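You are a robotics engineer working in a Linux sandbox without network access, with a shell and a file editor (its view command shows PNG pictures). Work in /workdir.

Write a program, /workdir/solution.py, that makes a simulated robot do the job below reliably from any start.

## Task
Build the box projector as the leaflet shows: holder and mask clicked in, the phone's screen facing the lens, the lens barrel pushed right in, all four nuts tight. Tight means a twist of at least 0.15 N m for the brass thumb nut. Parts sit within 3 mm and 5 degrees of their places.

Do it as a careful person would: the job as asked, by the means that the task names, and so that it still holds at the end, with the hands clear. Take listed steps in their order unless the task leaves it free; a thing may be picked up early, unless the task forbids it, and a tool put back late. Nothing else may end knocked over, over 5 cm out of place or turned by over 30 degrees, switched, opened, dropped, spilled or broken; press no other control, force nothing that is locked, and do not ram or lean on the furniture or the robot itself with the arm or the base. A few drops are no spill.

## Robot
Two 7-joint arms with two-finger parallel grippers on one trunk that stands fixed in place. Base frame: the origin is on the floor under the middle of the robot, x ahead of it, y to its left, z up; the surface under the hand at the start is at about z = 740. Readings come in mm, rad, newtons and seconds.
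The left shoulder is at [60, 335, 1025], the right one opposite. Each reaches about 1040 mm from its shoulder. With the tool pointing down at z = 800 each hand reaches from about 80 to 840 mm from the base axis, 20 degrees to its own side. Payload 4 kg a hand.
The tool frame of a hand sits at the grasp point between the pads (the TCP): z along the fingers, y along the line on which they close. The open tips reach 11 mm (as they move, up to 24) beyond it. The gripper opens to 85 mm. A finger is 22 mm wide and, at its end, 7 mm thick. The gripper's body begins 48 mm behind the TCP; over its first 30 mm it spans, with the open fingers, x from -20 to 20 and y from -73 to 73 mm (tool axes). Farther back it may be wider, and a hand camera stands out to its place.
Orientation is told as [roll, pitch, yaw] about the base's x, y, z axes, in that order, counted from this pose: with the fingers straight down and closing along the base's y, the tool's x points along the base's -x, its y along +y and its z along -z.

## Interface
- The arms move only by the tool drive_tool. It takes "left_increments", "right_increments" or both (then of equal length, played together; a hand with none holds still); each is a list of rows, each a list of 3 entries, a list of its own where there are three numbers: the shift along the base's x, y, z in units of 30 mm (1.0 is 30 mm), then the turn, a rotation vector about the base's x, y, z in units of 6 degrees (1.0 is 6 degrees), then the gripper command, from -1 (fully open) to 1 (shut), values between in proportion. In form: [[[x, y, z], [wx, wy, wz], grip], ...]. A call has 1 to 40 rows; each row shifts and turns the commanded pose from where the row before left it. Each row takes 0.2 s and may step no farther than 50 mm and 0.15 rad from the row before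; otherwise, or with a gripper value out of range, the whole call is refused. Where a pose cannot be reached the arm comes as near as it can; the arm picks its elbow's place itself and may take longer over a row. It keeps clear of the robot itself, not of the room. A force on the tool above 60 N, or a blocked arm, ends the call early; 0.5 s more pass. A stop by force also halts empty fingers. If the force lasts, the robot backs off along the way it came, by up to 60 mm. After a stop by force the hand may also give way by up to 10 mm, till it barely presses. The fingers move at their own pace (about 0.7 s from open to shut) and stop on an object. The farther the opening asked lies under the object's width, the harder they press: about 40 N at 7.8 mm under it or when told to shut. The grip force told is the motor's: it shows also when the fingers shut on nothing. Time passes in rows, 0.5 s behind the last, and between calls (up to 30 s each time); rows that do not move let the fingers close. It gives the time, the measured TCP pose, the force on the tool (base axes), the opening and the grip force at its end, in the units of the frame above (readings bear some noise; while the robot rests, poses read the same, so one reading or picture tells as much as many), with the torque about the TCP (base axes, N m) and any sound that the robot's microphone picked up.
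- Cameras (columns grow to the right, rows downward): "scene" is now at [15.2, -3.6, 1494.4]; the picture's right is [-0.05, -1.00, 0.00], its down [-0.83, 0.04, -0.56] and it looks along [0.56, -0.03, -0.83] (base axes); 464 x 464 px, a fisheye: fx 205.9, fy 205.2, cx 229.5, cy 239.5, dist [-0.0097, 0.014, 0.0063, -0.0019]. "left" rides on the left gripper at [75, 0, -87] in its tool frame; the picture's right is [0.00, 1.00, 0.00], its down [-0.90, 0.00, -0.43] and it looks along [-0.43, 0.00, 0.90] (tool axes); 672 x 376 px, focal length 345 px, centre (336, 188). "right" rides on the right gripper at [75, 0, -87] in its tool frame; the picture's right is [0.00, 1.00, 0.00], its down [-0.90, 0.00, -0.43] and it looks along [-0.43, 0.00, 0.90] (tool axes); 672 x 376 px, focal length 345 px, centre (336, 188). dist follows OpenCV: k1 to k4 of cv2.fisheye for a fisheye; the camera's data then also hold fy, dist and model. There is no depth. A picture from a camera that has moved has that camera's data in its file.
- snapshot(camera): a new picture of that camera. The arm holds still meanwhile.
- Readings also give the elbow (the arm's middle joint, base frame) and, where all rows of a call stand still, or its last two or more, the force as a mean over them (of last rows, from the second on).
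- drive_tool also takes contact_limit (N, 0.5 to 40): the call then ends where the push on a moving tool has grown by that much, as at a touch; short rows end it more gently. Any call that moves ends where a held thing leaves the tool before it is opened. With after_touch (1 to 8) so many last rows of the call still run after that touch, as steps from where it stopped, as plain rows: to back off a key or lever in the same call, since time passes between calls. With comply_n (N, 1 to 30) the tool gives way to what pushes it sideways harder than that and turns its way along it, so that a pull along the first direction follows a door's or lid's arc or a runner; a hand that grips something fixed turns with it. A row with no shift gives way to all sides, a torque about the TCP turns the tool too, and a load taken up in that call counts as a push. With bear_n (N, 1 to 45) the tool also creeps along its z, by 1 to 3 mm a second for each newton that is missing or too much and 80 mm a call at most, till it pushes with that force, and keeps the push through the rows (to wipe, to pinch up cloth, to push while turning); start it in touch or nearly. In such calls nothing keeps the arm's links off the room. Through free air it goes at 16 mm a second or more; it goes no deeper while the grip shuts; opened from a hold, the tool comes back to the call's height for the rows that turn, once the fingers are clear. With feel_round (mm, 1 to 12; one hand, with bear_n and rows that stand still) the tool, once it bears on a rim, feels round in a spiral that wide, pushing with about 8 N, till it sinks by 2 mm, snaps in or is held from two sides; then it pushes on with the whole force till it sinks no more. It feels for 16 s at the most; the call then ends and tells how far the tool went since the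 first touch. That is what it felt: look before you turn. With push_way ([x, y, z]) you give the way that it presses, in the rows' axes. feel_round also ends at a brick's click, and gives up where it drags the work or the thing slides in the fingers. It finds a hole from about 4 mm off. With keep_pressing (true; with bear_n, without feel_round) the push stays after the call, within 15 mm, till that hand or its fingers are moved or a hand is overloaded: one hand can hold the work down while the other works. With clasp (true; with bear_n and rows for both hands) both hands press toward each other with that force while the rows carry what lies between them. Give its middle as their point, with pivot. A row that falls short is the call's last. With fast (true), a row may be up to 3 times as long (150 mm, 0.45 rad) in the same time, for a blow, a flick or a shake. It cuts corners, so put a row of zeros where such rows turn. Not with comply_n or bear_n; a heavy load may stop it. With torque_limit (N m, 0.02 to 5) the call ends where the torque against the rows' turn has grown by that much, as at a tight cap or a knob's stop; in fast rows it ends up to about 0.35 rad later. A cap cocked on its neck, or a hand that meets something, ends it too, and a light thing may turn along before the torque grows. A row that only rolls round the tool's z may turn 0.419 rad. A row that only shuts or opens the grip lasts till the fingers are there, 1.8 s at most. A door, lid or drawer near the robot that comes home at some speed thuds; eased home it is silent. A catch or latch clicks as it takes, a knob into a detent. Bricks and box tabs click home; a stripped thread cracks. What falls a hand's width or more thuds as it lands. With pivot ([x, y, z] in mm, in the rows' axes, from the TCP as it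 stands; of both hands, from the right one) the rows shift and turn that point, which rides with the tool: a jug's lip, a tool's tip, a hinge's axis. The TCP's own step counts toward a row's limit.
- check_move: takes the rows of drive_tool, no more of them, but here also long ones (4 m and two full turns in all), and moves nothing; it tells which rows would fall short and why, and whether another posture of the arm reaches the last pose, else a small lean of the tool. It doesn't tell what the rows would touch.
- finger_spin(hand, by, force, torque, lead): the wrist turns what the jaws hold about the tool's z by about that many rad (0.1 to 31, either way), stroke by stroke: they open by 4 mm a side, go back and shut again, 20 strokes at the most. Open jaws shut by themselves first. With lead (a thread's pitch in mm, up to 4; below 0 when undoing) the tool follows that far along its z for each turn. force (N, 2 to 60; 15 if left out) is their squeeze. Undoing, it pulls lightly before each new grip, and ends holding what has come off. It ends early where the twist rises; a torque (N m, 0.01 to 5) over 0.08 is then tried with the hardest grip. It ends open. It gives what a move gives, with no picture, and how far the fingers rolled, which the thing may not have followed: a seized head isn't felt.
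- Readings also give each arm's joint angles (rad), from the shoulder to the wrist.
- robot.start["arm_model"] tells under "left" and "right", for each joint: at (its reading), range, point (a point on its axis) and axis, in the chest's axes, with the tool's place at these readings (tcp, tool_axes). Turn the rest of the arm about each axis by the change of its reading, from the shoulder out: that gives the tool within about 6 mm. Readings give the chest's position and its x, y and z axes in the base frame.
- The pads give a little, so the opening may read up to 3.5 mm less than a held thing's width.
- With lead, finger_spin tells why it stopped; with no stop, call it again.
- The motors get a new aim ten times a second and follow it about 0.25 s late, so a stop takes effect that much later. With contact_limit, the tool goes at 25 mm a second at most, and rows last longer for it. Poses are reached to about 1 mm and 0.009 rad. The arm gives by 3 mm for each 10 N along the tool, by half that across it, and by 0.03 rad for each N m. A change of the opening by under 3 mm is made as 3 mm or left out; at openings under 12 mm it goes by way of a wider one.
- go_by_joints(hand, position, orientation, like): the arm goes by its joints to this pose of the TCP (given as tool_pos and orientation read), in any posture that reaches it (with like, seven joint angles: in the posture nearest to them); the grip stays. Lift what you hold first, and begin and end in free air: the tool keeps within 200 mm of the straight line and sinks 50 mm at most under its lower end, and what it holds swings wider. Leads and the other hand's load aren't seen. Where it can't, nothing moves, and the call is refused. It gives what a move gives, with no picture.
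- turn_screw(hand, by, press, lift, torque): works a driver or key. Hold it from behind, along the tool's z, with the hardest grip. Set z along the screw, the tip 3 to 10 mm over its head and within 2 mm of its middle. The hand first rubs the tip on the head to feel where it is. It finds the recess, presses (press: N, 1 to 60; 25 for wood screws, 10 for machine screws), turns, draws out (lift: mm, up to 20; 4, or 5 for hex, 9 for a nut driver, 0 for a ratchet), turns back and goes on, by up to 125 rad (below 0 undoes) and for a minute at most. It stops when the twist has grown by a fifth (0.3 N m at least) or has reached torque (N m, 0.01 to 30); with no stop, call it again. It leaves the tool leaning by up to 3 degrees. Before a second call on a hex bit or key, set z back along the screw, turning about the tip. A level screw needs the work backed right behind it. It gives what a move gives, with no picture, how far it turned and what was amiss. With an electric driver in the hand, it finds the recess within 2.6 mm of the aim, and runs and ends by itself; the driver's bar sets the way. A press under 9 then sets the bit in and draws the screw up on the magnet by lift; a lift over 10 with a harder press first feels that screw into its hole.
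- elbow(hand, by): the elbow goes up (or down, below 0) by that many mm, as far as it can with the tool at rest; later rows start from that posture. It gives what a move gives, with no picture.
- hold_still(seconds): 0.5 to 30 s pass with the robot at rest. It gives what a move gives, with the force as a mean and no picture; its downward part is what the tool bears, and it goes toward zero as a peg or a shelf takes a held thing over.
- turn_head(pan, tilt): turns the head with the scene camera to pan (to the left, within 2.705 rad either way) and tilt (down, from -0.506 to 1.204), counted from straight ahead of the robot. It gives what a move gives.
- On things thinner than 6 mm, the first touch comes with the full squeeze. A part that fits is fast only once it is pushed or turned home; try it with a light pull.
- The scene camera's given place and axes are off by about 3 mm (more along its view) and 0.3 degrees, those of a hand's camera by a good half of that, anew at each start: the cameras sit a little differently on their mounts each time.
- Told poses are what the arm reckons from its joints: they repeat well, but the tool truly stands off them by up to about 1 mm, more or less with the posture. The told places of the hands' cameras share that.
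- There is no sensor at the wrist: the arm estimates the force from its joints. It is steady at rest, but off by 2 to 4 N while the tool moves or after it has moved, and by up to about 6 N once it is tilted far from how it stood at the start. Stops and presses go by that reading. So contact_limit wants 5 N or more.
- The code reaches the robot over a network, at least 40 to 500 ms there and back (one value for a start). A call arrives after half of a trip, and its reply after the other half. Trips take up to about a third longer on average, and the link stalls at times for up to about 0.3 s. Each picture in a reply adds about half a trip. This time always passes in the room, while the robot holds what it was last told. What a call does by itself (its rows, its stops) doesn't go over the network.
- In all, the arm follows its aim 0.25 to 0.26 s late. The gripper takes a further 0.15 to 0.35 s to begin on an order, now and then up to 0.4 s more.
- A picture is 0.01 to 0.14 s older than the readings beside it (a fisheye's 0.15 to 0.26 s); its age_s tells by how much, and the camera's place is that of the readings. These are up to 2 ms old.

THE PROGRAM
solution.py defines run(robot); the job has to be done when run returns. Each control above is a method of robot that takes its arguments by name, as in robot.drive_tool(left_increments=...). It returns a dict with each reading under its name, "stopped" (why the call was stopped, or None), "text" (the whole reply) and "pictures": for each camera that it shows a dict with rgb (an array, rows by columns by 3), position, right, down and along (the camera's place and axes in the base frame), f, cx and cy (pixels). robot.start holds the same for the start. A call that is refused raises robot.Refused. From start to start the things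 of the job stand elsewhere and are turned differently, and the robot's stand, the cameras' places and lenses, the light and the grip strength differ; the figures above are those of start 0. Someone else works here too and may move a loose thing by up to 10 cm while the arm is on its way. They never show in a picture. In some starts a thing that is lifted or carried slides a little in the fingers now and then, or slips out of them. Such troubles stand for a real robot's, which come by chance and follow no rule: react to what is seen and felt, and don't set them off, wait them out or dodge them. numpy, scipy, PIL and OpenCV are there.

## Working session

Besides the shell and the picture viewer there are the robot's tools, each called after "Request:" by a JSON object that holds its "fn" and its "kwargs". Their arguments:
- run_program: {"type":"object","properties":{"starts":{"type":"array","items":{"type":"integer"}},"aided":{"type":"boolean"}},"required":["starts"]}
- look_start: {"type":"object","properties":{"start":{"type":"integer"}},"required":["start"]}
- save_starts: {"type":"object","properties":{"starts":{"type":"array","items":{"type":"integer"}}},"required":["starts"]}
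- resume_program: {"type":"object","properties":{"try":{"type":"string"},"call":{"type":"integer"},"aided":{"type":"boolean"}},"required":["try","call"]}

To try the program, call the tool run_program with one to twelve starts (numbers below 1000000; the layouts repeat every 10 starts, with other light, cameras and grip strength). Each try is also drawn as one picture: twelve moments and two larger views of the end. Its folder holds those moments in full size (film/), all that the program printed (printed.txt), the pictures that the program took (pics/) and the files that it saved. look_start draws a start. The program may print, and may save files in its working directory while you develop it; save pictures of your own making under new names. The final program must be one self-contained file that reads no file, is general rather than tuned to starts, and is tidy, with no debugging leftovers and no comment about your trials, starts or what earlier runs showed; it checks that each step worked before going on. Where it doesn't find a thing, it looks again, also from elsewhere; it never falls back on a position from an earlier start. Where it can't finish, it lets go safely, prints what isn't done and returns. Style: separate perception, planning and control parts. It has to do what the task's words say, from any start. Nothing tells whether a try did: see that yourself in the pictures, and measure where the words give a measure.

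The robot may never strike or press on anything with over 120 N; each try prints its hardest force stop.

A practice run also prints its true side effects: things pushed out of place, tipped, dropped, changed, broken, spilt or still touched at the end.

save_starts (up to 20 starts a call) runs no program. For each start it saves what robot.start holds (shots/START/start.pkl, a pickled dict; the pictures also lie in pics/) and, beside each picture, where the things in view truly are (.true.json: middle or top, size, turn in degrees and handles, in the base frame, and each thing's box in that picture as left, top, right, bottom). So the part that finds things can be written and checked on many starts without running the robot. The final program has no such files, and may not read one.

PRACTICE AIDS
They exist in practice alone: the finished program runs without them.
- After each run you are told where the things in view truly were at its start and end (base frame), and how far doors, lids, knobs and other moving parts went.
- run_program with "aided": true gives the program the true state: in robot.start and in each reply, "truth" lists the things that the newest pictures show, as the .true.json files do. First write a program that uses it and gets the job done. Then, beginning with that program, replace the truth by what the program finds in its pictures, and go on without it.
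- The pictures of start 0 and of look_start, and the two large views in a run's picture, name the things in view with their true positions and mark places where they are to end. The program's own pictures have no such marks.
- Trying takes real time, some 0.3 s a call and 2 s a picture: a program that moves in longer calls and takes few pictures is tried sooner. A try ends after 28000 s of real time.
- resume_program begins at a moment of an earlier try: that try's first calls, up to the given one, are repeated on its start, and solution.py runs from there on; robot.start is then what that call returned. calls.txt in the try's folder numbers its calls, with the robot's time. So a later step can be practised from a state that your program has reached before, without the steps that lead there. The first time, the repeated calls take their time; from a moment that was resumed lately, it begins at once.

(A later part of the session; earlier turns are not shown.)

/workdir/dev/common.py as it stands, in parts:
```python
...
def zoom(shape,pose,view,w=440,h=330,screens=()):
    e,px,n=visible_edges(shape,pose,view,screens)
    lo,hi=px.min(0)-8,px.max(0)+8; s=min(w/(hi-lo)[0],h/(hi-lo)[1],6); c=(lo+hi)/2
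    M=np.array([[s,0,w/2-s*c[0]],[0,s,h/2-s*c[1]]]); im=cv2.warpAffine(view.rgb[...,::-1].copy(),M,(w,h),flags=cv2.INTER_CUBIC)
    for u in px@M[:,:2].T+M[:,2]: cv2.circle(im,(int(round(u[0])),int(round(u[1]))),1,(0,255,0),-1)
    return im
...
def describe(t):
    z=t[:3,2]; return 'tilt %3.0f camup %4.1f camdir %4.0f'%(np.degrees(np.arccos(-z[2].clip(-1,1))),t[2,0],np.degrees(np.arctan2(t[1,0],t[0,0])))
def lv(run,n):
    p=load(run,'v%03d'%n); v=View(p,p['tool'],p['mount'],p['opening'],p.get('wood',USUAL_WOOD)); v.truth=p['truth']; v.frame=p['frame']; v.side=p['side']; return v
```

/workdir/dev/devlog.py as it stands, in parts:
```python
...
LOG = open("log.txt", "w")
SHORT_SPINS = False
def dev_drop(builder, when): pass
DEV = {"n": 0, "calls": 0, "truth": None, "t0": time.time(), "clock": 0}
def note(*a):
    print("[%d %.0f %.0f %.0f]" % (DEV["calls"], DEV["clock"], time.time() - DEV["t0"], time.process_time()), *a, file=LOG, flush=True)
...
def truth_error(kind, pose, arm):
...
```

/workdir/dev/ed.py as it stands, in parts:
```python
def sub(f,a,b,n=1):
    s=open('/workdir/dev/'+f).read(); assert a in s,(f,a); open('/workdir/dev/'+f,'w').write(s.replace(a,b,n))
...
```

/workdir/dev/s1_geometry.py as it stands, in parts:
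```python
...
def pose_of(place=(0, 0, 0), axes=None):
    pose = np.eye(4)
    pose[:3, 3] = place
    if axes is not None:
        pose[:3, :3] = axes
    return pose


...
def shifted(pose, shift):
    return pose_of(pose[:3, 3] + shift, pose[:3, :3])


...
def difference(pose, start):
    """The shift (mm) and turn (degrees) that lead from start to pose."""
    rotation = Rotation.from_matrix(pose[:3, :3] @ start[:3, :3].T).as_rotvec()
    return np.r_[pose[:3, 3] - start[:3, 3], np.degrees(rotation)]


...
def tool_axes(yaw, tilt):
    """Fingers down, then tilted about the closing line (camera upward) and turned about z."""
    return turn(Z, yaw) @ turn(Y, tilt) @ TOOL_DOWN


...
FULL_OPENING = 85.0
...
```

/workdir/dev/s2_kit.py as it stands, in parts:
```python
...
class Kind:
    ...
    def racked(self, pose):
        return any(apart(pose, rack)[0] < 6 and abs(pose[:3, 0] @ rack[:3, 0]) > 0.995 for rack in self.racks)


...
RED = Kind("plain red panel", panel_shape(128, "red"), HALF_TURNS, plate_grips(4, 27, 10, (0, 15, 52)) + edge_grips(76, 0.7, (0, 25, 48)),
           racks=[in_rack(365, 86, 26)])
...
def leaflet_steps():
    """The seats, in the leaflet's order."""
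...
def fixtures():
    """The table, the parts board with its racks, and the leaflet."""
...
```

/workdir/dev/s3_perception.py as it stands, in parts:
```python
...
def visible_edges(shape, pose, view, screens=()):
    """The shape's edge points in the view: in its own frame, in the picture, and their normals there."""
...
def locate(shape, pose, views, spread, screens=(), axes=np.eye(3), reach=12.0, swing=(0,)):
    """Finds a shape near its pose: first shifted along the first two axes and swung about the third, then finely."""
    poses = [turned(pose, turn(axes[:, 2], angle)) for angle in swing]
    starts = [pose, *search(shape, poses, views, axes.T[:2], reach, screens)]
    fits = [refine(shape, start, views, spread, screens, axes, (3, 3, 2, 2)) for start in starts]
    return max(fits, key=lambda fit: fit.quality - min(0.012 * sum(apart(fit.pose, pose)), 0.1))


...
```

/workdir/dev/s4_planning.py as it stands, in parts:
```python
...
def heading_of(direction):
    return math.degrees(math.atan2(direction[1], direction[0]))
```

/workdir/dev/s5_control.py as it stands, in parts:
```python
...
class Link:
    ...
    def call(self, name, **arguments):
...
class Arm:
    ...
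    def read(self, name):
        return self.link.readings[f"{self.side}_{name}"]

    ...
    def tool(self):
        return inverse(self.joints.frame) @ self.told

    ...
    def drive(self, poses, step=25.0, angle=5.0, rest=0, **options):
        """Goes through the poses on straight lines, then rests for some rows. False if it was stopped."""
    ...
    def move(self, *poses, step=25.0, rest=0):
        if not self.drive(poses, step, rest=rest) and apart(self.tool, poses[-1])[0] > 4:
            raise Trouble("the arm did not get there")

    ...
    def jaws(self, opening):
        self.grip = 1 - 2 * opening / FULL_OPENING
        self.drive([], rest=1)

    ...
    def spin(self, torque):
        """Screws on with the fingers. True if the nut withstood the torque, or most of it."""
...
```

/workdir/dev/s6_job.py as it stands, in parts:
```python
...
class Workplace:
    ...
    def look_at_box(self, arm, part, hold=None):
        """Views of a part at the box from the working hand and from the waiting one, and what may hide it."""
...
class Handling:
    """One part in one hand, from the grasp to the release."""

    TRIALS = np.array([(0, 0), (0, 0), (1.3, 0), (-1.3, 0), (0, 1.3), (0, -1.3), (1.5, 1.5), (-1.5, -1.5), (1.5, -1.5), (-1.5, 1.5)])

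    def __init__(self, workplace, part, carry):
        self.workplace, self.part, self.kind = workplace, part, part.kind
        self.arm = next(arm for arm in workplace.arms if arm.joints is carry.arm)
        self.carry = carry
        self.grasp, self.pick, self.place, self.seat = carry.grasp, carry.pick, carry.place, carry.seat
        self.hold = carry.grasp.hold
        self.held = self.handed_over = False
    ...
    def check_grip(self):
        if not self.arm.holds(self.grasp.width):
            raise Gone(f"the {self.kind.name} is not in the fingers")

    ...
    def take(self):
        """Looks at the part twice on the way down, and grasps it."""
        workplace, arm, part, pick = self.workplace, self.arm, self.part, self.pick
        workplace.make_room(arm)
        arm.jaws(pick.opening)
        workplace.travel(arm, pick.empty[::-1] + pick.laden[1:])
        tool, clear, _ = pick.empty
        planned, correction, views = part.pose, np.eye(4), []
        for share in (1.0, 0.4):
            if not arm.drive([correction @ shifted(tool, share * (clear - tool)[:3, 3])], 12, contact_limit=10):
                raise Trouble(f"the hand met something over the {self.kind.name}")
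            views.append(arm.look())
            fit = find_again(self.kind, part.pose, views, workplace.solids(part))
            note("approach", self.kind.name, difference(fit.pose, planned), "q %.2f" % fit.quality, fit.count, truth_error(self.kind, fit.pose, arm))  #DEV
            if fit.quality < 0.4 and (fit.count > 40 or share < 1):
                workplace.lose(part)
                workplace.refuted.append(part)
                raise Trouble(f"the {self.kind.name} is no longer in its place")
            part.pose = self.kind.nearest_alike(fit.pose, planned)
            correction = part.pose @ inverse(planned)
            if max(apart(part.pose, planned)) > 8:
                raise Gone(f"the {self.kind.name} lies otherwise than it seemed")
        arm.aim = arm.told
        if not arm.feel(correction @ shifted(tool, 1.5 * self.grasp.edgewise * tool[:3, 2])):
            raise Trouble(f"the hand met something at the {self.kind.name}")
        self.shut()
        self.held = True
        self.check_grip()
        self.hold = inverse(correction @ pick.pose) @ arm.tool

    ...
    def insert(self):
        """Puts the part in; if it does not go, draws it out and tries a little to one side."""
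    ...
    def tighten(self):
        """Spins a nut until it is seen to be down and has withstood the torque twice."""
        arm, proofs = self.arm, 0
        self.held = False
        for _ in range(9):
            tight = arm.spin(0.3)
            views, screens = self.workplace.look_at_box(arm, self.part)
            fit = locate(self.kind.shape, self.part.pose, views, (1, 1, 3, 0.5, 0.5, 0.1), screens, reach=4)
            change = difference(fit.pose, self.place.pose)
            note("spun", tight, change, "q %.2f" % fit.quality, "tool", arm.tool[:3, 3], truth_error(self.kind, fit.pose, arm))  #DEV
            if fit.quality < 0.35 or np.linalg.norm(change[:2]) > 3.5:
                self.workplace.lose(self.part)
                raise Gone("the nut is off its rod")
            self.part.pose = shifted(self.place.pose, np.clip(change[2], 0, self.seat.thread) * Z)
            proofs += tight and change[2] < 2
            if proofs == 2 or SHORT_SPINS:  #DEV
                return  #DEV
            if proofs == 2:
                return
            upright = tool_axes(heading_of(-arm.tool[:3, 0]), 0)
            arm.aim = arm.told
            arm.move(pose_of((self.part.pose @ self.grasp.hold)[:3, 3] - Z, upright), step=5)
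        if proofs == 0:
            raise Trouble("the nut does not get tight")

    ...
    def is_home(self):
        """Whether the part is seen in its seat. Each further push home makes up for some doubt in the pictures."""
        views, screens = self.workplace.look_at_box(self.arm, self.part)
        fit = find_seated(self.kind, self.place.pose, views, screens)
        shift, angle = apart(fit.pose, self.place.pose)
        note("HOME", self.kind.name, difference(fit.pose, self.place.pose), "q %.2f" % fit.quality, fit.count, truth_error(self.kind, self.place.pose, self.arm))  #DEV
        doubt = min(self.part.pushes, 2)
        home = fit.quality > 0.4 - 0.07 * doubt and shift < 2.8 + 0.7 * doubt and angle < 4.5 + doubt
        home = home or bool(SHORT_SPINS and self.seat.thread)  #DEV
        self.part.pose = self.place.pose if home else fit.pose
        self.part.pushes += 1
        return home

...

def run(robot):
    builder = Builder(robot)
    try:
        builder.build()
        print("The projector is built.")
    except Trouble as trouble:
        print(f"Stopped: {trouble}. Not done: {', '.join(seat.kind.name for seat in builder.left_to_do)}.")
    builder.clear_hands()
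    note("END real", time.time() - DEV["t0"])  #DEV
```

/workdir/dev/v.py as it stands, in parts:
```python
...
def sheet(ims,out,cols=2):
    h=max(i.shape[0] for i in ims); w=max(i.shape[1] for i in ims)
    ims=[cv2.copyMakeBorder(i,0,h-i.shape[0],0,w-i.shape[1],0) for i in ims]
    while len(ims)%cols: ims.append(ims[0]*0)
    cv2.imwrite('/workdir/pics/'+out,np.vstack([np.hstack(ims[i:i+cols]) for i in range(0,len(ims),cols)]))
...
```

```bash
cd /workdir/dev; cat > t_q.py <<'E'
from common import *
run='018_start120'
ims=[]
for n in (137,138):
    v=lv(run,n)
    for pose in (None,RED.racks[0]):
        im=zoom(RED.shape,RED.racks[0],v,700,330,fixtures()) 
        if pose is None:
            e,px,nn=visible_edges(RED.shape,RED.racks[0],v,fixtures())
            lo,hi=px.min(0)-8,px.max(0)+8; w,h=700,330; s=min(w/(hi-lo)[0],h/(hi-lo)[1],6); c=(lo+hi)/2
            M=np.array([[s,0,w/2-s*c[0]],[0,s,h/2-s*c[1]]]); im=cv2.warpAffine(v.rgb[...,::-1].copy(),M,(w,h),flags=cv2.INTER_CUBIC)
        ims.append(im)
    print(describe(v.tool), v.tool[:3,3])
sheet(ims,'v.png',2)
E
OMP_NUM_THREADS=1 python t_q.py; cat v.py | head -30
```

```text
tilt   7 camup  0.1 camdir  179 [375.6   87.04 136.21]
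tilt   8 camup  0.1 camdir  180 [370.61  86.65  95.42]
import pickle,cv2,numpy as np,glob
def load(run,name): return pickle.load(open(glob.glob(f'/workdir/runs/{run}*/**/{name}.pkl',recursive=True)[0],'rb'))
def bgr(p): return np.ascontiguousarray(p['rgb'][...,::-1])
def sheet(ims,out,cols=2):
    h=max(i.shape[0] for i in ims); w=max(i.shape[1] for i in ims)
    ims=[cv2.copyMakeBorder(i,0,h-i.shape[0],0,w-i.shape[1],0) for i in ims]
    while len(ims)%cols: ims.append(ims[0]*0)
    cv2.imwrite('/workdir/pics/'+out,np.vstack([np.hstack(ims[i:i+cols]) for i in range(0,len(ims),cols)]))
def proj(p,P):
    d=np.asarray(P,float)-np.array(p['position']); z=d@np.array(p['along'])
    return np.stack([p['cx']+p['f']*(d@np.array(p['right']))/z,p['cy']+p['f']*(d@np.array(p['down']))/z],-1)
def rect(p,o,u,v,w,h,s=5,grid=10):
    """plane view centred on o, u right, v up; w,h mm"""
    a=(np.arange(int(w*s))+.5)/s-w/2; b=h/2-(np.arange(int(h*s))+.5)/s
    P=np.array(o,float)+a[None,:,None]*np.array(u,float)+b[:,None,None]*np.array(v,float)
    uv=proj(p,P).astype(np.float32)-0.5
    im=cv2.remap(bgr(p),uv[...,0],uv[...,1],cv2.INTER_CUBIC)
    if grid:
        for k in range(-int(w/2/grid),int(w/2/grid)+1):
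            for l in range(-int(h/2/grid),int(h/2/grid)+1):
                cv2.circle(im,(int((k*grid+w/2)*s),int((h/2-l*grid)*s)),2 if (k==0 and l==0) else 1,(0,255,0) if k*l else (0,0,255),-1)
    return im
```

View /workdir/pics/v.png

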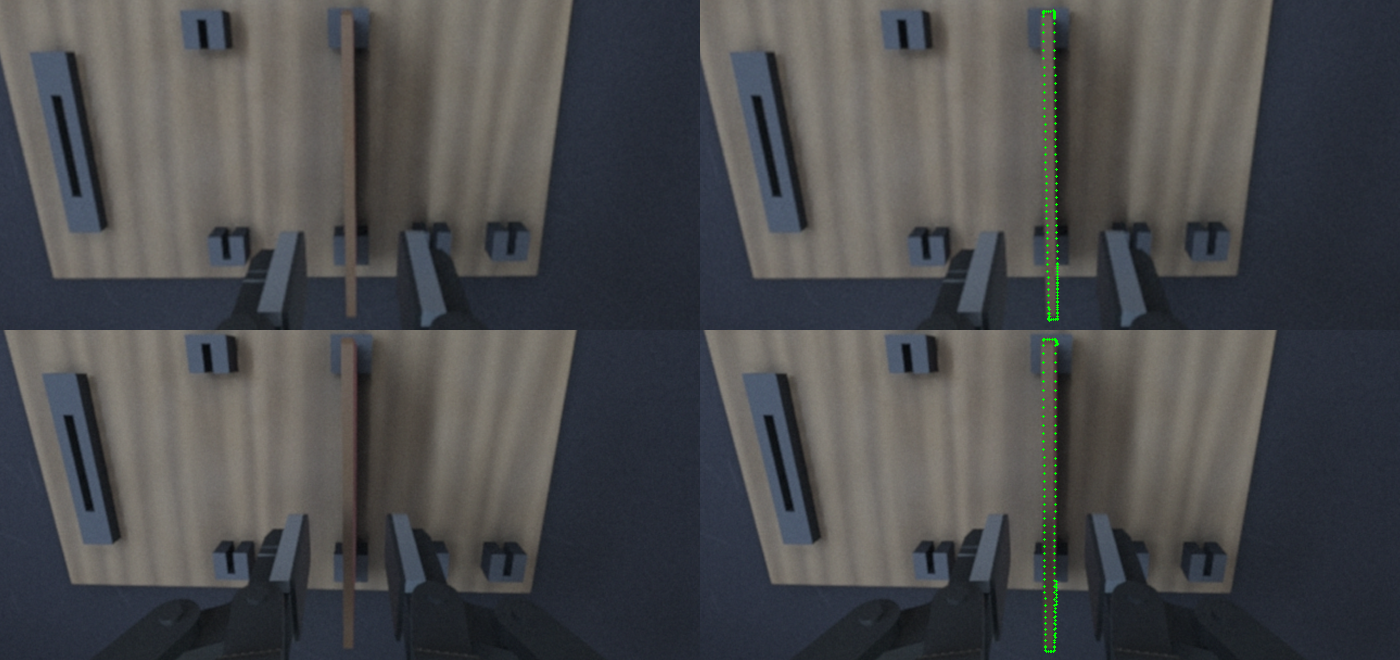

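```bash
cd /workdir/dev; cat build.py ed.py; cat s4_planning.py
```

```text
import sys,re
final='final' in sys.argv
job=[a for a in sys.argv[1:] if a.endswith('.py')] or ['s6_job.py']
src=open('/workdir/dev/s1_geometry.py').read()
if not final: src+=open('/workdir/dev/devlog.py').read()
for f in ['s2_kit.py','s3_perception.py','s4_planning.py','s5_control.py']+job: src+=open('/workdir/dev/'+f).read()
if final: src=''.join(l for l in src.splitlines(True) if '#DEV' not in l)
compile(src,'solution.py','exec')
open('/workdir/solution.py','w').write(src)
print(len(src.splitlines()),'lines')
def sub(f,a,b,n=1):
    s=open('/workdir/dev/'+f).read(); assert a in s,(f,a); open('/workdir/dev/'+f,'w').write(s.replace(a,b,n))
def cut(f,start,end,new):
    s=open('/workdir/dev/'+f).read(); a=s.index(start); b=s.index(end,a) if end else len(s); open('/workdir/dev/'+f,'w').write(s[:a]+new+s[b:])


# ======================================================================================
# Planning (in the frame of the base plate)
# ======================================================================================

SAFE_HEIGHT = 114.0
LEAST_GAP = 1.2
ARMS_APART = 110.0


class Kinematics:
    """An arm's joints. frame: the pose of the base plate as this arm reckons it; shunned: tool poses that have failed."""

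    EASY = np.array([-0.4, 0.55, -1.0, 1.45, 0.45, 1.45, 0.0])
    ELBOWS = (-1.0, -0.6, -1.4, -0.2, 0.3)
    WRIST = 309.6
    LONGEST = 733.0

    def __init__(self, model, chest, tool):
        self.frame = np.eye(4)
        self.shunned = []
        self.zero, self.limits, self.tool = np.array(model["at"]), np.array(model["range"]), tool
        self.points = apply(chest, model["point"])
        self.axes = unit(np.array(model["axis"]) @ chest[:3, :3].T)
        self.twists = np.zeros((7, 4, 4))
        self.twists[:, :3, :3] = np.cross(np.eye(3), self.axes[:, None])
        self.twists[:, :3, 3] = np.cross(self.points, self.axes)

    @property
    def shoulder(self):
        return apply(inverse(self.frame), self.points[1])

    def links(self, angles):
        change = (angles - self.zero)[..., None, None]
        turns = np.eye(4) + np.sin(change) * self.twists + (1 - np.cos(change)) * (self.twists @ self.twists)
        return np.stack(list(itertools.accumulate(turns.swapaxes(0, 1), np.matmul, initial=np.tile(inverse(self.frame), (len(angles), 1, 1)))), 1)

    def forward(self, angles):
        return self.links(np.atleast_2d(angles))[:, -1] @ self.tool

    def skeleton(self, angles):
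        """Points along the upper arm and the forearm, for all the postures."""
        links = self.links(np.atleast_2d(angles))
        shoulder, elbow, wrist = (links[:, k, :3] @ np.r_[self.points[k], 1] for k in (1, 3, 5))
        return np.r_[np.linspace(shoulder, elbow, 9), np.linspace(elbow, wrist, 8)].reshape(-1, 3)

    def solve(self, poses, seeds):
        """Joint angles for the poses, with the third joint as in the seeds; NaN where there are none."""
        angles = seeds.copy()
        marks = np.array([[0, 0, 0, 1], [0, 0, -self.WRIST, 1]]).T
        wanted, free = (poses @ marks)[:, :3].swapaxes(1, 2), [0, 1, 3, 4, 5]
        for _ in range(30):
            links = self.links(angles)
            now = (links[:, -1] @ self.tool @ marks)[:, :3].swapaxes(1, 2)
            error = (wanted - now).reshape(-1, 6, 1)
            if np.abs(error).max() < 0.05:
                break
            axes = (links[:, :7, :3, :3] @ self.axes[..., None])[:, free][..., 0]
            points = ((links[:, :7, :3, :3] @ self.points[..., None])[..., 0] + links[:, :7, :3, 3])[:, free]
            slopes = np.cross(axes[:, :, None], now[:, None] - points[:, :, None]).reshape(-1, 5, 6)
            step = np.linalg.solve(slopes @ slopes.swapaxes(1, 2) + 60 * np.eye(5), slopes @ error)[..., 0]
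            angles[:, free] += step / np.maximum(np.abs(step).max(1, keepdims=True) / 0.4, 1)
            angles[:, 3] = np.maximum(angles[:, 3], 0.05)
        rest = (self.forward(angles).swapaxes(1, 2) @ poses)[:, :2, 0]
        angles[:, 6] += np.arctan2(rest[:, 1], rest[:, 0]) * np.sign(self.axes[6] @ self.tool[:3, 2])
        angles = (angles + np.pi) % (2 * np.pi) - np.pi
        angles[np.abs(error).max((1, 2)) > 0.5] = np.nan
        return angles

    def strain(self, angles):
        """How awkward each posture is; infinite at a joint's end."""
        room = np.minimum(angles - self.limits[:, 0], self.limits[:, 1] - angles)
        strain = (np.maximum(0.4 - room, 0) ** 2).sum(-1) / 0.15 ** 2 + 0.15 * ((angles - self.EASY) ** 2).sum(-1)
        return np.where(room.min(-1) > 0.08, strain, np.inf)

    def posture(self, poses):
        """The strain and the joint angles of the easiest way to pass through all the poses without a flip."""
        seeds = np.tile(self.EASY, (len(self.ELBOWS), len(poses), 1))
        seeds[..., 2] = np.array(self.ELBOWS)[:, None]
        angles = self.solve(np.tile(poses, (len(seeds), 1, 1)), seeds.reshape(-1, 7)).reshape(seeds.shape)
        strain = np.where(np.ptp(angles, axis=1).max(1) < 1.6, self.strain(angles).max(1), np.inf)
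        return strain.min(), angles[strain.argmin()]

    def span(self, poses):
        """From the shoulder to the wrist."""
        return np.linalg.norm(poses[..., :3, 3] - self.WRIST * poses[..., :3, 2] - self.shoulder, axis=-1)

    def rough_cost(self, poses, tilt_limit):
        """A quick judgement of tool poses: upright, camera on top and well within reach is best."""
        tilt = np.degrees(np.arccos(np.clip(-poses[..., 2, 2], -1, 1)))
        span = self.span(poses)
        cost = (tilt / 25) ** 2 + 2 * np.maximum(-poses[..., 2, 0], 0) + (np.maximum(span - 660, 0) / 35) ** 2
        for failed in self.shunned:
            near = np.linalg.norm(poses[..., :3, 3] - failed[:3, 3], axis=-1) < 40
            cost = cost + 6 * near * ((poses[..., :3, :3] * failed[:3, :3]).sum((-1, -2)) > 2.9)
        return np.where((tilt <= tilt_limit) & (span < self.LONGEST) & (span > 290), cost, np.inf)


@dataclass(eq=False)
class Grasp:
    """hold: the tool's pose in the part's frame."""
    hold: np.ndarray
    width: float
    cost: float
    edgewise: bool


@functools.cache
def grasps_of(kind):
    grasps = []
    for grip in kind.grips:
        closing = np.eye(3)[grip.axis]
        first = -Z if grip.axis != 2 else X
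        for sign, angle, bite in itertools.product((1, -1), np.arange(0, 360, 7.5), grip.bites):
            fingers = turn(closing, angle) @ first
            axes = np.column_stack([np.cross(sign * closing, fingers), sign * closing, fingers])
            hold = pose_of(grip.point + fingers * (bite - tip_reach(grip.width)), axes)
            if hand_solid(round(grip.width) + 4).gap(Solid(kind.shape.boxes, np.eye(4)), hold[None]) > 1.5:
                grasps.append(Grasp(hold, grip.width, grip.cost + 0.3 * (max(grip.bites) - bite), grip.edgewise))
    return grasps


@functools.cache
def hand_solid(opening):
    return Solid(hand_boxes(opening), np.eye(4))


def crowding(solids, poses, obstacles, least=LEAST_GAP):
    """The cost of carrying solids through tool poses close to the obstacles; infinite if they would touch."""
    cost = 0.0
    for obstacle in obstacles:
        gap = min(solid.gap(obstacle, poses, 9.0) for solid in solids)
        if gap < least:
            return np.inf
        cost += ((9.0 - gap) / 4) ** 2
    return cost


def way_out(arm, tool, steps, hand, load, obstacles):
    """The cost and poses of a way to free air. It begins with one of the steps, on which the load may rub."""
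    inward = unit((arm.shoulder - tool[:3, 3]) * (1, 1, 0))
    for rank, step in enumerate(steps):
        clear = shifted(tool, step)
        cost = rank + crowding([hand], along([tool, clear]), obstacles) if arm.span(clear) < arm.LONGEST else np.inf
        rise = max(SAFE_HEIGHT - min(solid.corners(clear)[:, 2].min() for solid in (hand, *load)), 0)
        for back in (0, 20, 50, 100) if cost < np.inf else ():
            top = shifted(clear, rise * Z + back * inward)
            if arm.span(top) < max(arm.span(clear), arm.LONGEST - 15):
                more = crowding([hand, *load], along([clear, top], 12), obstacles)
                if more < np.inf:
                    return cost + 0.3 * more + back / 50, [tool, clear, top]
    return np.inf, []


def empty_way(arm, tool, opening, obstacles):
    fingers = tool[:3, 2]
    return way_out(arm, tool, (-70 * fingers, 45 * Z - 25 * fingers, 70 * Z, -35 * fingers), hand_solid(opening), [], obstacles)


@dataclass
class Station:
    """Where a hand takes or leaves a part, with its ways from there to free air, empty and laden."""
    cost: float
    pose: np.ndarray = None
    opening: float = 0.0
    empty: list = None
    laden: list = None


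def station(arm, kind, grasp, pose, steps, margins, obstacles):
    tool = pose @ grasp.hold
    shut = hand_solid(round(grasp.width))
    if crowding([shut], tool[None], obstacles) == np.inf:
        return Station(np.inf)
    best = Station(np.inf)
    for margin in margins:
        opening = min(round(grasp.width + margin), FULL_OPENING)
        cost, way = empty_way(arm, tool, opening, [*obstacles, Solid(kind.shape.boxes, pose)])
        if cost < best.cost:
            best = Station(cost, pose, opening, way)
    if best.cost < np.inf:
        cost, best.laden = way_out(arm, tool, steps, shut, [Solid(kind.shape.boxes, inverse(grasp.hold))], obstacles)
        best.cost += cost
    if best.cost < np.inf:
        best.cost += arm.posture(np.array(best.empty + best.laden[1:]))[0]
    return best


@dataclass
class Carry:
    """One pick and place. It ends in a seat, or in the air, where the other hand takes over with its onward carry."""
    cost: float
    arm: Kinematics
    grasp: Grasp
    pick: Station
    place: Station
    seat: Seat = None
    onward: "Carry" = None


class Stations:
    """The poses in which a part could be taken or left, judged for each grasp only when asked for."""

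    def __init__(self, arm, kind, poses, extra, steps, tilt, margins, obstacles):
        self.grasps = grasps_of(kind)
        self.judge = lambda g, k: station(arm, kind, self.grasps[g], poses[k], steps, margins, obstacles)
        holds = np.array([grasp.hold for grasp in self.grasps])
        self.rough = arm.rough_cost(poses[None] @ holds[:, None], tilt) + extra

    def best(self, g, limit, tries=8):
        best = Station(np.inf)
        for k in np.argsort(self.rough[g])[:tries]:
            if self.rough[g, k] >= min(best.cost, limit):
                break
            found = self.judge(g, k)
            found.cost += self.rough[g, k]
            best = min(best, found, key=lambda s: s.cost)
        return best

    def cheapest(self, count, limit=60.0):
        """So many grasps that work, each with its best station."""
        order = np.argsort([grasp.cost + rough.min() for grasp, rough in zip(self.grasps, self.rough)])
        options = ((self.grasps[g], self.best(g, limit)) for g in order)
        return list(itertools.islice((option for option in options if option[1].cost < limit), count))


def pick_stations(arm, kind, pose, obstacles):
    """At a cost, the closing jaws may lean a part toward the arm, which brings it within reach."""
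    across = np.cross(Z, arm.shoulder - pose[:3, 3]) @ pose[:3, :3]
    hinge = pose[:3, np.abs(across).argmax()] * np.sign(across[np.abs(across).argmax()])
    if kind.racked(pose):
        foot = np.r_[pose[:2, 3], apply(pose, kind.shape.corners)[:, 2].min()]
        leaned = {0: pose, 3: turned(pose, turn(hinge, 2), foot)}
    else:
        leaned = {0: pose, 6: turned(pose, turn(hinge, 5)), 14: turned(pose, turn(hinge, 10))}
    poses = np.vstack([kind.alike(pose) for pose in leaned.values()])
    extra = np.repeat(list(leaned), len(kind.symmetries))
    return Stations(arm, kind, poses, extra, freeing_steps(kind, pose), 75, (24, 16, 10), obstacles)


def place_stations(arm, seat, obstacles):
    poses = seat.kind.alike(seat.pose)
    return Stations(arm, seat.kind, poses, 0.0, [(seat.depth + 14) * seat.way], seat.tilt, (16, 10), obstacles)


def best_carry(arms, pose, seat, obstacles, limit=60.0, good=1.5):
    """The cheapest way for one of the arms to bring a part from its pose to the seat, or None."""
    kind = seat.kind
    grasps = grasps_of(kind)
    own = np.array([grasp.cost for grasp in grasps])
    options = []
    for arm in arms:
        picks, places = pick_stations(arm, kind, pose, obstacles), place_stations(arm, seat, obstacles)
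        bounds = own + picks.rough.min(1) + places.rough.min(1)
        options += [(bounds[g], g, arm, picks, places) for g in np.nonzero(bounds < limit)[0]]
    best, left = None, 12
    for bound, g, arm, picks, places in sorted(options, key=lambda option: option[0]):
        if bound + good * (best is not None) >= limit or left == 0:
            break
        left -= best is not None
        pick = picks.best(g, limit - own[g] - places.rough[g].min())
        place = places.best(g, limit - own[g] - pick.cost)
        if own[g] + pick.cost + place.cost < limit:
            limit = own[g] + pick.cost + place.cost
            best = Carry(limit, arm, grasps[g], pick, place, seat)
    return best


def resting_seats(kind, rest, obstacles):
    """Free spots on the table in front of the base plate, where both arms reach."""
    lowest = (corners_of(kind.shape.boxes) @ rest.T)[:, 2].min()
    radius = np.linalg.norm(corners_of(kind.shape.boxes) @ rest.T * (1, 1, 0), axis=1).max()
    room = Solid([box(2 * radius + 70, 2 * radius + 70, (TABLE_TOP + 4, 100))], np.eye(4))
    spots = [(x, -145 - radius - back, 0) for back in (0, 60) for x in (0, -90, 90, -180, 180)]
    spots = [spot for spot in spots if all(room.gap(o, pose_of(spot)[None]) > 0 for o in obstacles)]
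    return [Seat(kind, pose_of((*spot[:2], TABLE_TOP - lowest), turn(Z, yaw) @ rest)) for spot in spots[:2] for yaw in (0, 90, 45, 135)]


def plan_regrasp(arms, pose, seat, obstacles, rests=None):
    """The first of the carries that lead to the seat by way of new grasps on the table, or None."""
    rests = seat.kind.rests if rests is None else rests
    for rank, rest in enumerate(rests):
        for stop in resting_seats(seat.kind, rest, obstacles):
            first = best_carry(arms, pose, stop, obstacles)
            if first and (best_carry(arms, stop.pose, seat, obstacles) or plan_regrasp(arms, stop.pose, seat, obstacles, rests[:rank])):
                return first
    return None


def in_the_air(grasp, pose):
    """The station at which a hand gives or takes a part in free air."""
    tool = pose @ grasp.hold
    clear = shifted(tool, -70 * tool[:3, 2])
    return Station(0.0, pose, min(round(grasp.width + 24), FULL_OPENING), [tool, clear, clear], [tool] * 3)


def meeting(kind, giver, given, taker, taken):
    """The stations of both hands for a handover between these grasps, in front of the base plate; or None."""
    stations = [in_the_air(grasp, np.eye(4)) for grasp in (given, taken)]
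    for still, moving in (stations, stations[::-1]):
        if crowding([hand_solid(moving.opening)], along(moving.empty[:2]), [Solid(hand_boxes(still.opening), still.empty[0])], 7) == np.inf:
            return None
    line = (taken.hold - given.hold) @ (0, 0, -Kinematics.WRIST, 1)
    onto = Rotation.align_vectors([taker.shoulder - giver.shoulder], [line[:3]])[0].as_matrix()
    spot = np.r_[(taker.shoulder + giver.shoulder)[0] / 2, -150, SAFE_HEIGHT + np.linalg.norm(kind.shape.corners, axis=1).max()]
    poses = np.array([pose_of(spot, turn(Z, yaw) @ turn(X, roll) @ onto) for yaw in (0, -30, 30) for roll in range(0, 360, 15)])
    costs = giver.rough_cost(poses @ given.hold, 100) + taker.rough_cost(poses @ taken.hold, 100)
    for pose in poses[np.argsort(costs)[:min(8, np.isfinite(costs).sum())]]:
        stations = [in_the_air(grasp, pose) for grasp in (given, taken)]
        if all(arm.posture(np.array(station.empty[:2]))[0] < 8 for arm, station in zip((giver, taker), stations)):
            return stations
    return None


def plan_handover(arms, pose, seat, obstacles):
    """A carry for one arm from the pose to the other hand, with that hand's onward carry to the seat; or None."""
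    kind, options = seat.kind, []
    for giver, taker in itertools.permutations(arms):
        picks = pick_stations(giver, kind, pose, obstacles).cheapest(16)
        places = place_stations(taker, seat, obstacles).cheapest(30) if picks else []
        options += [(given.cost + pick.cost + taken.cost + place.cost, giver, given, pick, taker, taken, place)
                    for given, pick in picks for taken, place in places]
    for cost, giver, given, pick, taker, taken, place in sorted(options, key=lambda option: option[0]):
        for same in kind.alike(np.eye(4)):
            turned_grasp = dataclasses.replace(taken, hold=same @ taken.hold)
            stations = meeting(kind, giver, given, taker, turned_grasp)
            if stations is not None:
                place = dataclasses.replace(place, pose=place.pose @ inverse(same))
                return Carry(cost, giver, given, pick, stations[0], onward=Carry(cost, taker, turned_grasp, stations[1], place, seat))
    return None


def joint_route(arm, start, end, solids, obstacles, other_skeleton):
    """Postures to go through, from start to end, such that the solids on the tool and the two arms keep clear."""
    least = min(ARMS_APART, cdist(arm.skeleton(start), other_skeleton).min() - 5)

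    def drawn_back(share, up, inward):
        angles = start + share * (end - start)
        pose = arm.forward(angles)[0]
        shift = up * Z + inward * unit((arm.shoulder - pose[:3, 3]) * (1, 1, 0))
        return arm.solve(shifted(pose, shift)[None], angles[None])[0]

    def passable(a, b):
        postures = np.linspace(a, b, 5 + int(np.abs(b - a).max() / 0.05))
        poses = arm.forward(postures)
        places = poses[:, :3, 3]
        bow = np.linalg.norm(places - np.linspace(places[0], places[-1], len(places)), axis=1).max()
        return (bow < 160 and places[:, 2].min() > places[[0, -1], 2].min() - 35
                and crowding(solids, poses, obstacles, 8.9) < np.inf and cdist(arm.skeleton(postures), other_skeleton).min() > least)

    detours = ((0, 0), (50, 0), (100, 0), (30, 90), (160, 0), (100, 100), (50, 180))
    for shares, detour in [((), ()), *itertools.product(((0.5,), (0.25, 0.75), (0,), (1,), (0, 0.5, 1)), detours)]:
        stops = [start, *(drawn_back(share, *detour) for share in shares), end]
        if np.isfinite(stops).all() and all(passable(a, b) for a, b in zip(stops, stops[1:])):
            return stops[1:]
    raise Trouble("no free way for the arm")


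def viewpoint(target, distance, heading, tilt):
    """The tool pose from which the camera looks at the target; it stands out from the hand toward the heading."""
    axes = tool_axes(heading + 180, tilt)
    return pose_of(target - axes @ (CAMERA_AT + distance * CAMERA_ALONG), axes)


def sight_of(shape, pose, eye, screens):
    """How well an eye tells shifts of the shape: the information that its edges give, as a 3 x 3 matrix."""
    edges = shape.edges_from(apply(inverse(pose), eye))
    points = apply(pose, edges[:, :3])
    seen = ~np.any([solid.hides(points, eye) for solid in (Solid(shape.boxes, pose), *screens)], axis=0)
    rays = points[seen] - eye
    normals = np.cross(edges[seen, 3:6] @ pose[:3, :3].T, unit(rays))
    weights = np.linalg.norm(normals, axis=1) ** 2 / (1 + seen.sum() / 100)
    return (normals.T * weights * (300 / np.linalg.norm(rays, axis=1)) ** 2) @ normals


def lookouts(arm, worker, carry, obstacles):
    """Poses for the free hand, the best first: they show what the working hand's camera cannot tell."""
    shape, place, hand = carry.seat.kind.shape, carry.place, hand_solid(FULL_OPENING)
    busy = hand_solid(place.opening)
    swept = [*along(place.empty[::-1]), *along(place.laden)]
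    if carry.seat.thread:
        swept += [turned(place.laden[0], turn(Z, angle)) for angle in range(0, 360, 15)]
    skeleton = worker.skeleton(worker.posture(np.array(place.empty + place.laden[1:]))[1])
    moments = []
    for working in place.laden[:2]:
        pose = working @ inverse(carry.grasp.hold)
        own = sight_of(shape, pose, apply(working, CAMERA_AT), [Solid(finger_boxes(round(carry.grasp.width)), working), *obstacles])
        moments.append((pose, 0.05 * own + 0.5 * np.eye(3), [Solid(busy.boxes, working), *obstacles]))
    rated = []
    for distance, heading in itertools.product((320, 380), range(0, 360, 15)):
        tool = viewpoint(np.r_[place.pose[:2, 3] / 2, 70], distance, heading, -38)
        if arm.span(tool) > arm.LONGEST - 15 or crowding([hand], tool[None], obstacles, 8.9) == np.inf:
            continue
        strain, angles = arm.posture(tool[None])
        if strain == np.inf or cdist(arm.skeleton(angles), skeleton).min() < ARMS_APART + 25:
            continue
        if busy.gap(Solid(hand.boxes, tool), np.array(swept), 30.0) < 30:
            continue
        doubt = sum(np.trace(np.linalg.inv(own + sight_of(shape, pose, apply(tool, CAMERA_AT), screens))) for pose, own, screens in moments)
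        rated.append((doubt * (1 + strain / 16), tool))
    return [tool for _, tool in sorted(rated, key=lambda rating: rating[0])]


def heading_of(direction):
    return math.degrees(math.atan2(direction[1], direction[0]))
```

```bash
cd /workdir/dev; mkdir -p old/c8; cp s?_*.py devlog.py old/c8/; cat > e15.py <<'E'
from ed import *
sub('s6_job.py',"if fit.quality < 0.4 and (fit.count > 40 or share < 1):","if fit.quality < (0.22 if self.kind.racked(fit.pose) else 0.4) and (fit.count > 40 or share < 1):")
sub('s6_job.py',"            tight = arm.spin(0.3)\n","            if dev_ladder(self): return  #DEV\n            tight = arm.spin(self.TORQUE)\n")
sub('s6_job.py','''    TRIALS = np''','''    TORQUE = 0.25
    TRIALS = np''')
sub('s6_job.py',"if proofs == 2 or SHORT_SPINS:  #DEV\n                return  #DEV\n            ","")
sub('s6_job.py',"bool(SHORT_SPINS and self.seat.thread)","bool(DEV.get('aided') and self.seat.thread)")
sub('s6_job.py',"def run(robot):\n","def run(robot):\n    dev_start(robot)  #DEV\n")
sub('devlog.py',"SHORT_SPINS = False\ndef dev_drop(builder, when): pass\n",'''def dev_start(robot):
    DEV["aided"] = bool(robot.start.get("truth"))
    rng = DEV["rng"] = np.random.default_rng(int(robot.start["pictures"]["left"]["rgb"].sum()))
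    DEV["drops"] = {int(k): str(rng.choice(["lift", "mid", "hover"], p=(.4, .4, .2))) for k in rng.choice(17, N_DROPS, replace=False, p=np.array([2,3,3,1,1,1,1,2,2,3,3,3,2,1,1,1,1]) / 31)} if DEV["aided"] else {}
    note("DROPS", DEV["drops"])
N_DROPS = 3
LADDER = True
def dev_drop(builder, when):
    step = 17 - len(builder.left_to_do)
    want = DEV["drops"].get(step)
    if want is None or (want == "hover") != (when == "hover"): return
    del DEV["drops"][step]
    h = builder.handling; arm = h.arm
    if want == "mid":
        goal = h.place.laden[2]
        shift = (goal - arm.tool)[:3, 3] * DEV["rng"].uniform(.15, .85); shift[2] = max(shift[2], 0) + 10
        arm.drive([shifted(arm.tool, shift)])
    if want == "lift":
        arm.drive([shifted(arm.tool, -DEV["rng"].uniform(0, 50) * Z)], contact_limit=8)
    note("DROP", h.kind.name, want, h.pose[:3, 3])
    arm.jaws(min(h.grasp.width + 14, 85)); arm.jaws(0); h.part.pose = h.pose
    h.check_grip()
def dev_ladder(h):
    if not DEV["aided"]: return False
    if DEV.get("ladder") or not LADDER:
        return True
    DEV["ladder"] = True
    arm = h.arm
    for torque in (.1, .1, .1, .1, .15, .2, .25, .3):
        if torque == .1 and DEV.get("met"): continue
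        r = arm.link.call("finger_spin", hand=arm.side, by=31, force=15, torque=torque, lead=1.0)
        DEV["met"] = DEV.get("met") or bool(r["stopped"])
        arm.at_rest = False; arm.aim, arm.grip = arm.told, 1 - 2 * arm.opening / FULL_OPENING
        views, screens = h.workplace.look_at_box(arm, h.part)
        fit = locate(h.kind.shape, h.part.pose, views, (1, 1, 3, 0.5, 0.5, 0.1), screens, reach=4)
        z = np.clip(difference(fit.pose, h.place.pose)[2], 0, 5)
        note("LADDER", torque, r["stopped"], r["fingers rolled"], "z %.1f" % z, truth_error(h.kind, h.place.pose, arm))
        h.part.pose = shifted(h.place.pose, z * Z)
        arm.move(pose_of((h.part.pose @ h.grasp.hold)[:3, 3] - Z, tool_axes(heading_of(-arm.tool[:3, 0]), 0)), step=5)
    return True
''')
E
python e15.py; python - <<'E'
import re
s=open('/workdir/dev/s2_kit.py').read()
E
python build.py; python - <<'E'
import sys; sys.path.insert(0,'/workdir/dev')
import os; os.chdir('/workdir/dev')
from common import *
print(len(leaflet_steps()), sum([2,3,3,1,1,1,1,2,2,3,3,3,2,1,1,1,1]))
E
grep -n "proofs" s6_job.py
```

```text
2345 lines
17 31
406:        arm, proofs = self.arm, 0
419:            proofs += tight and change[2] < 2
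420:            if proofs == 2:
425:        if proofs == 0:
```

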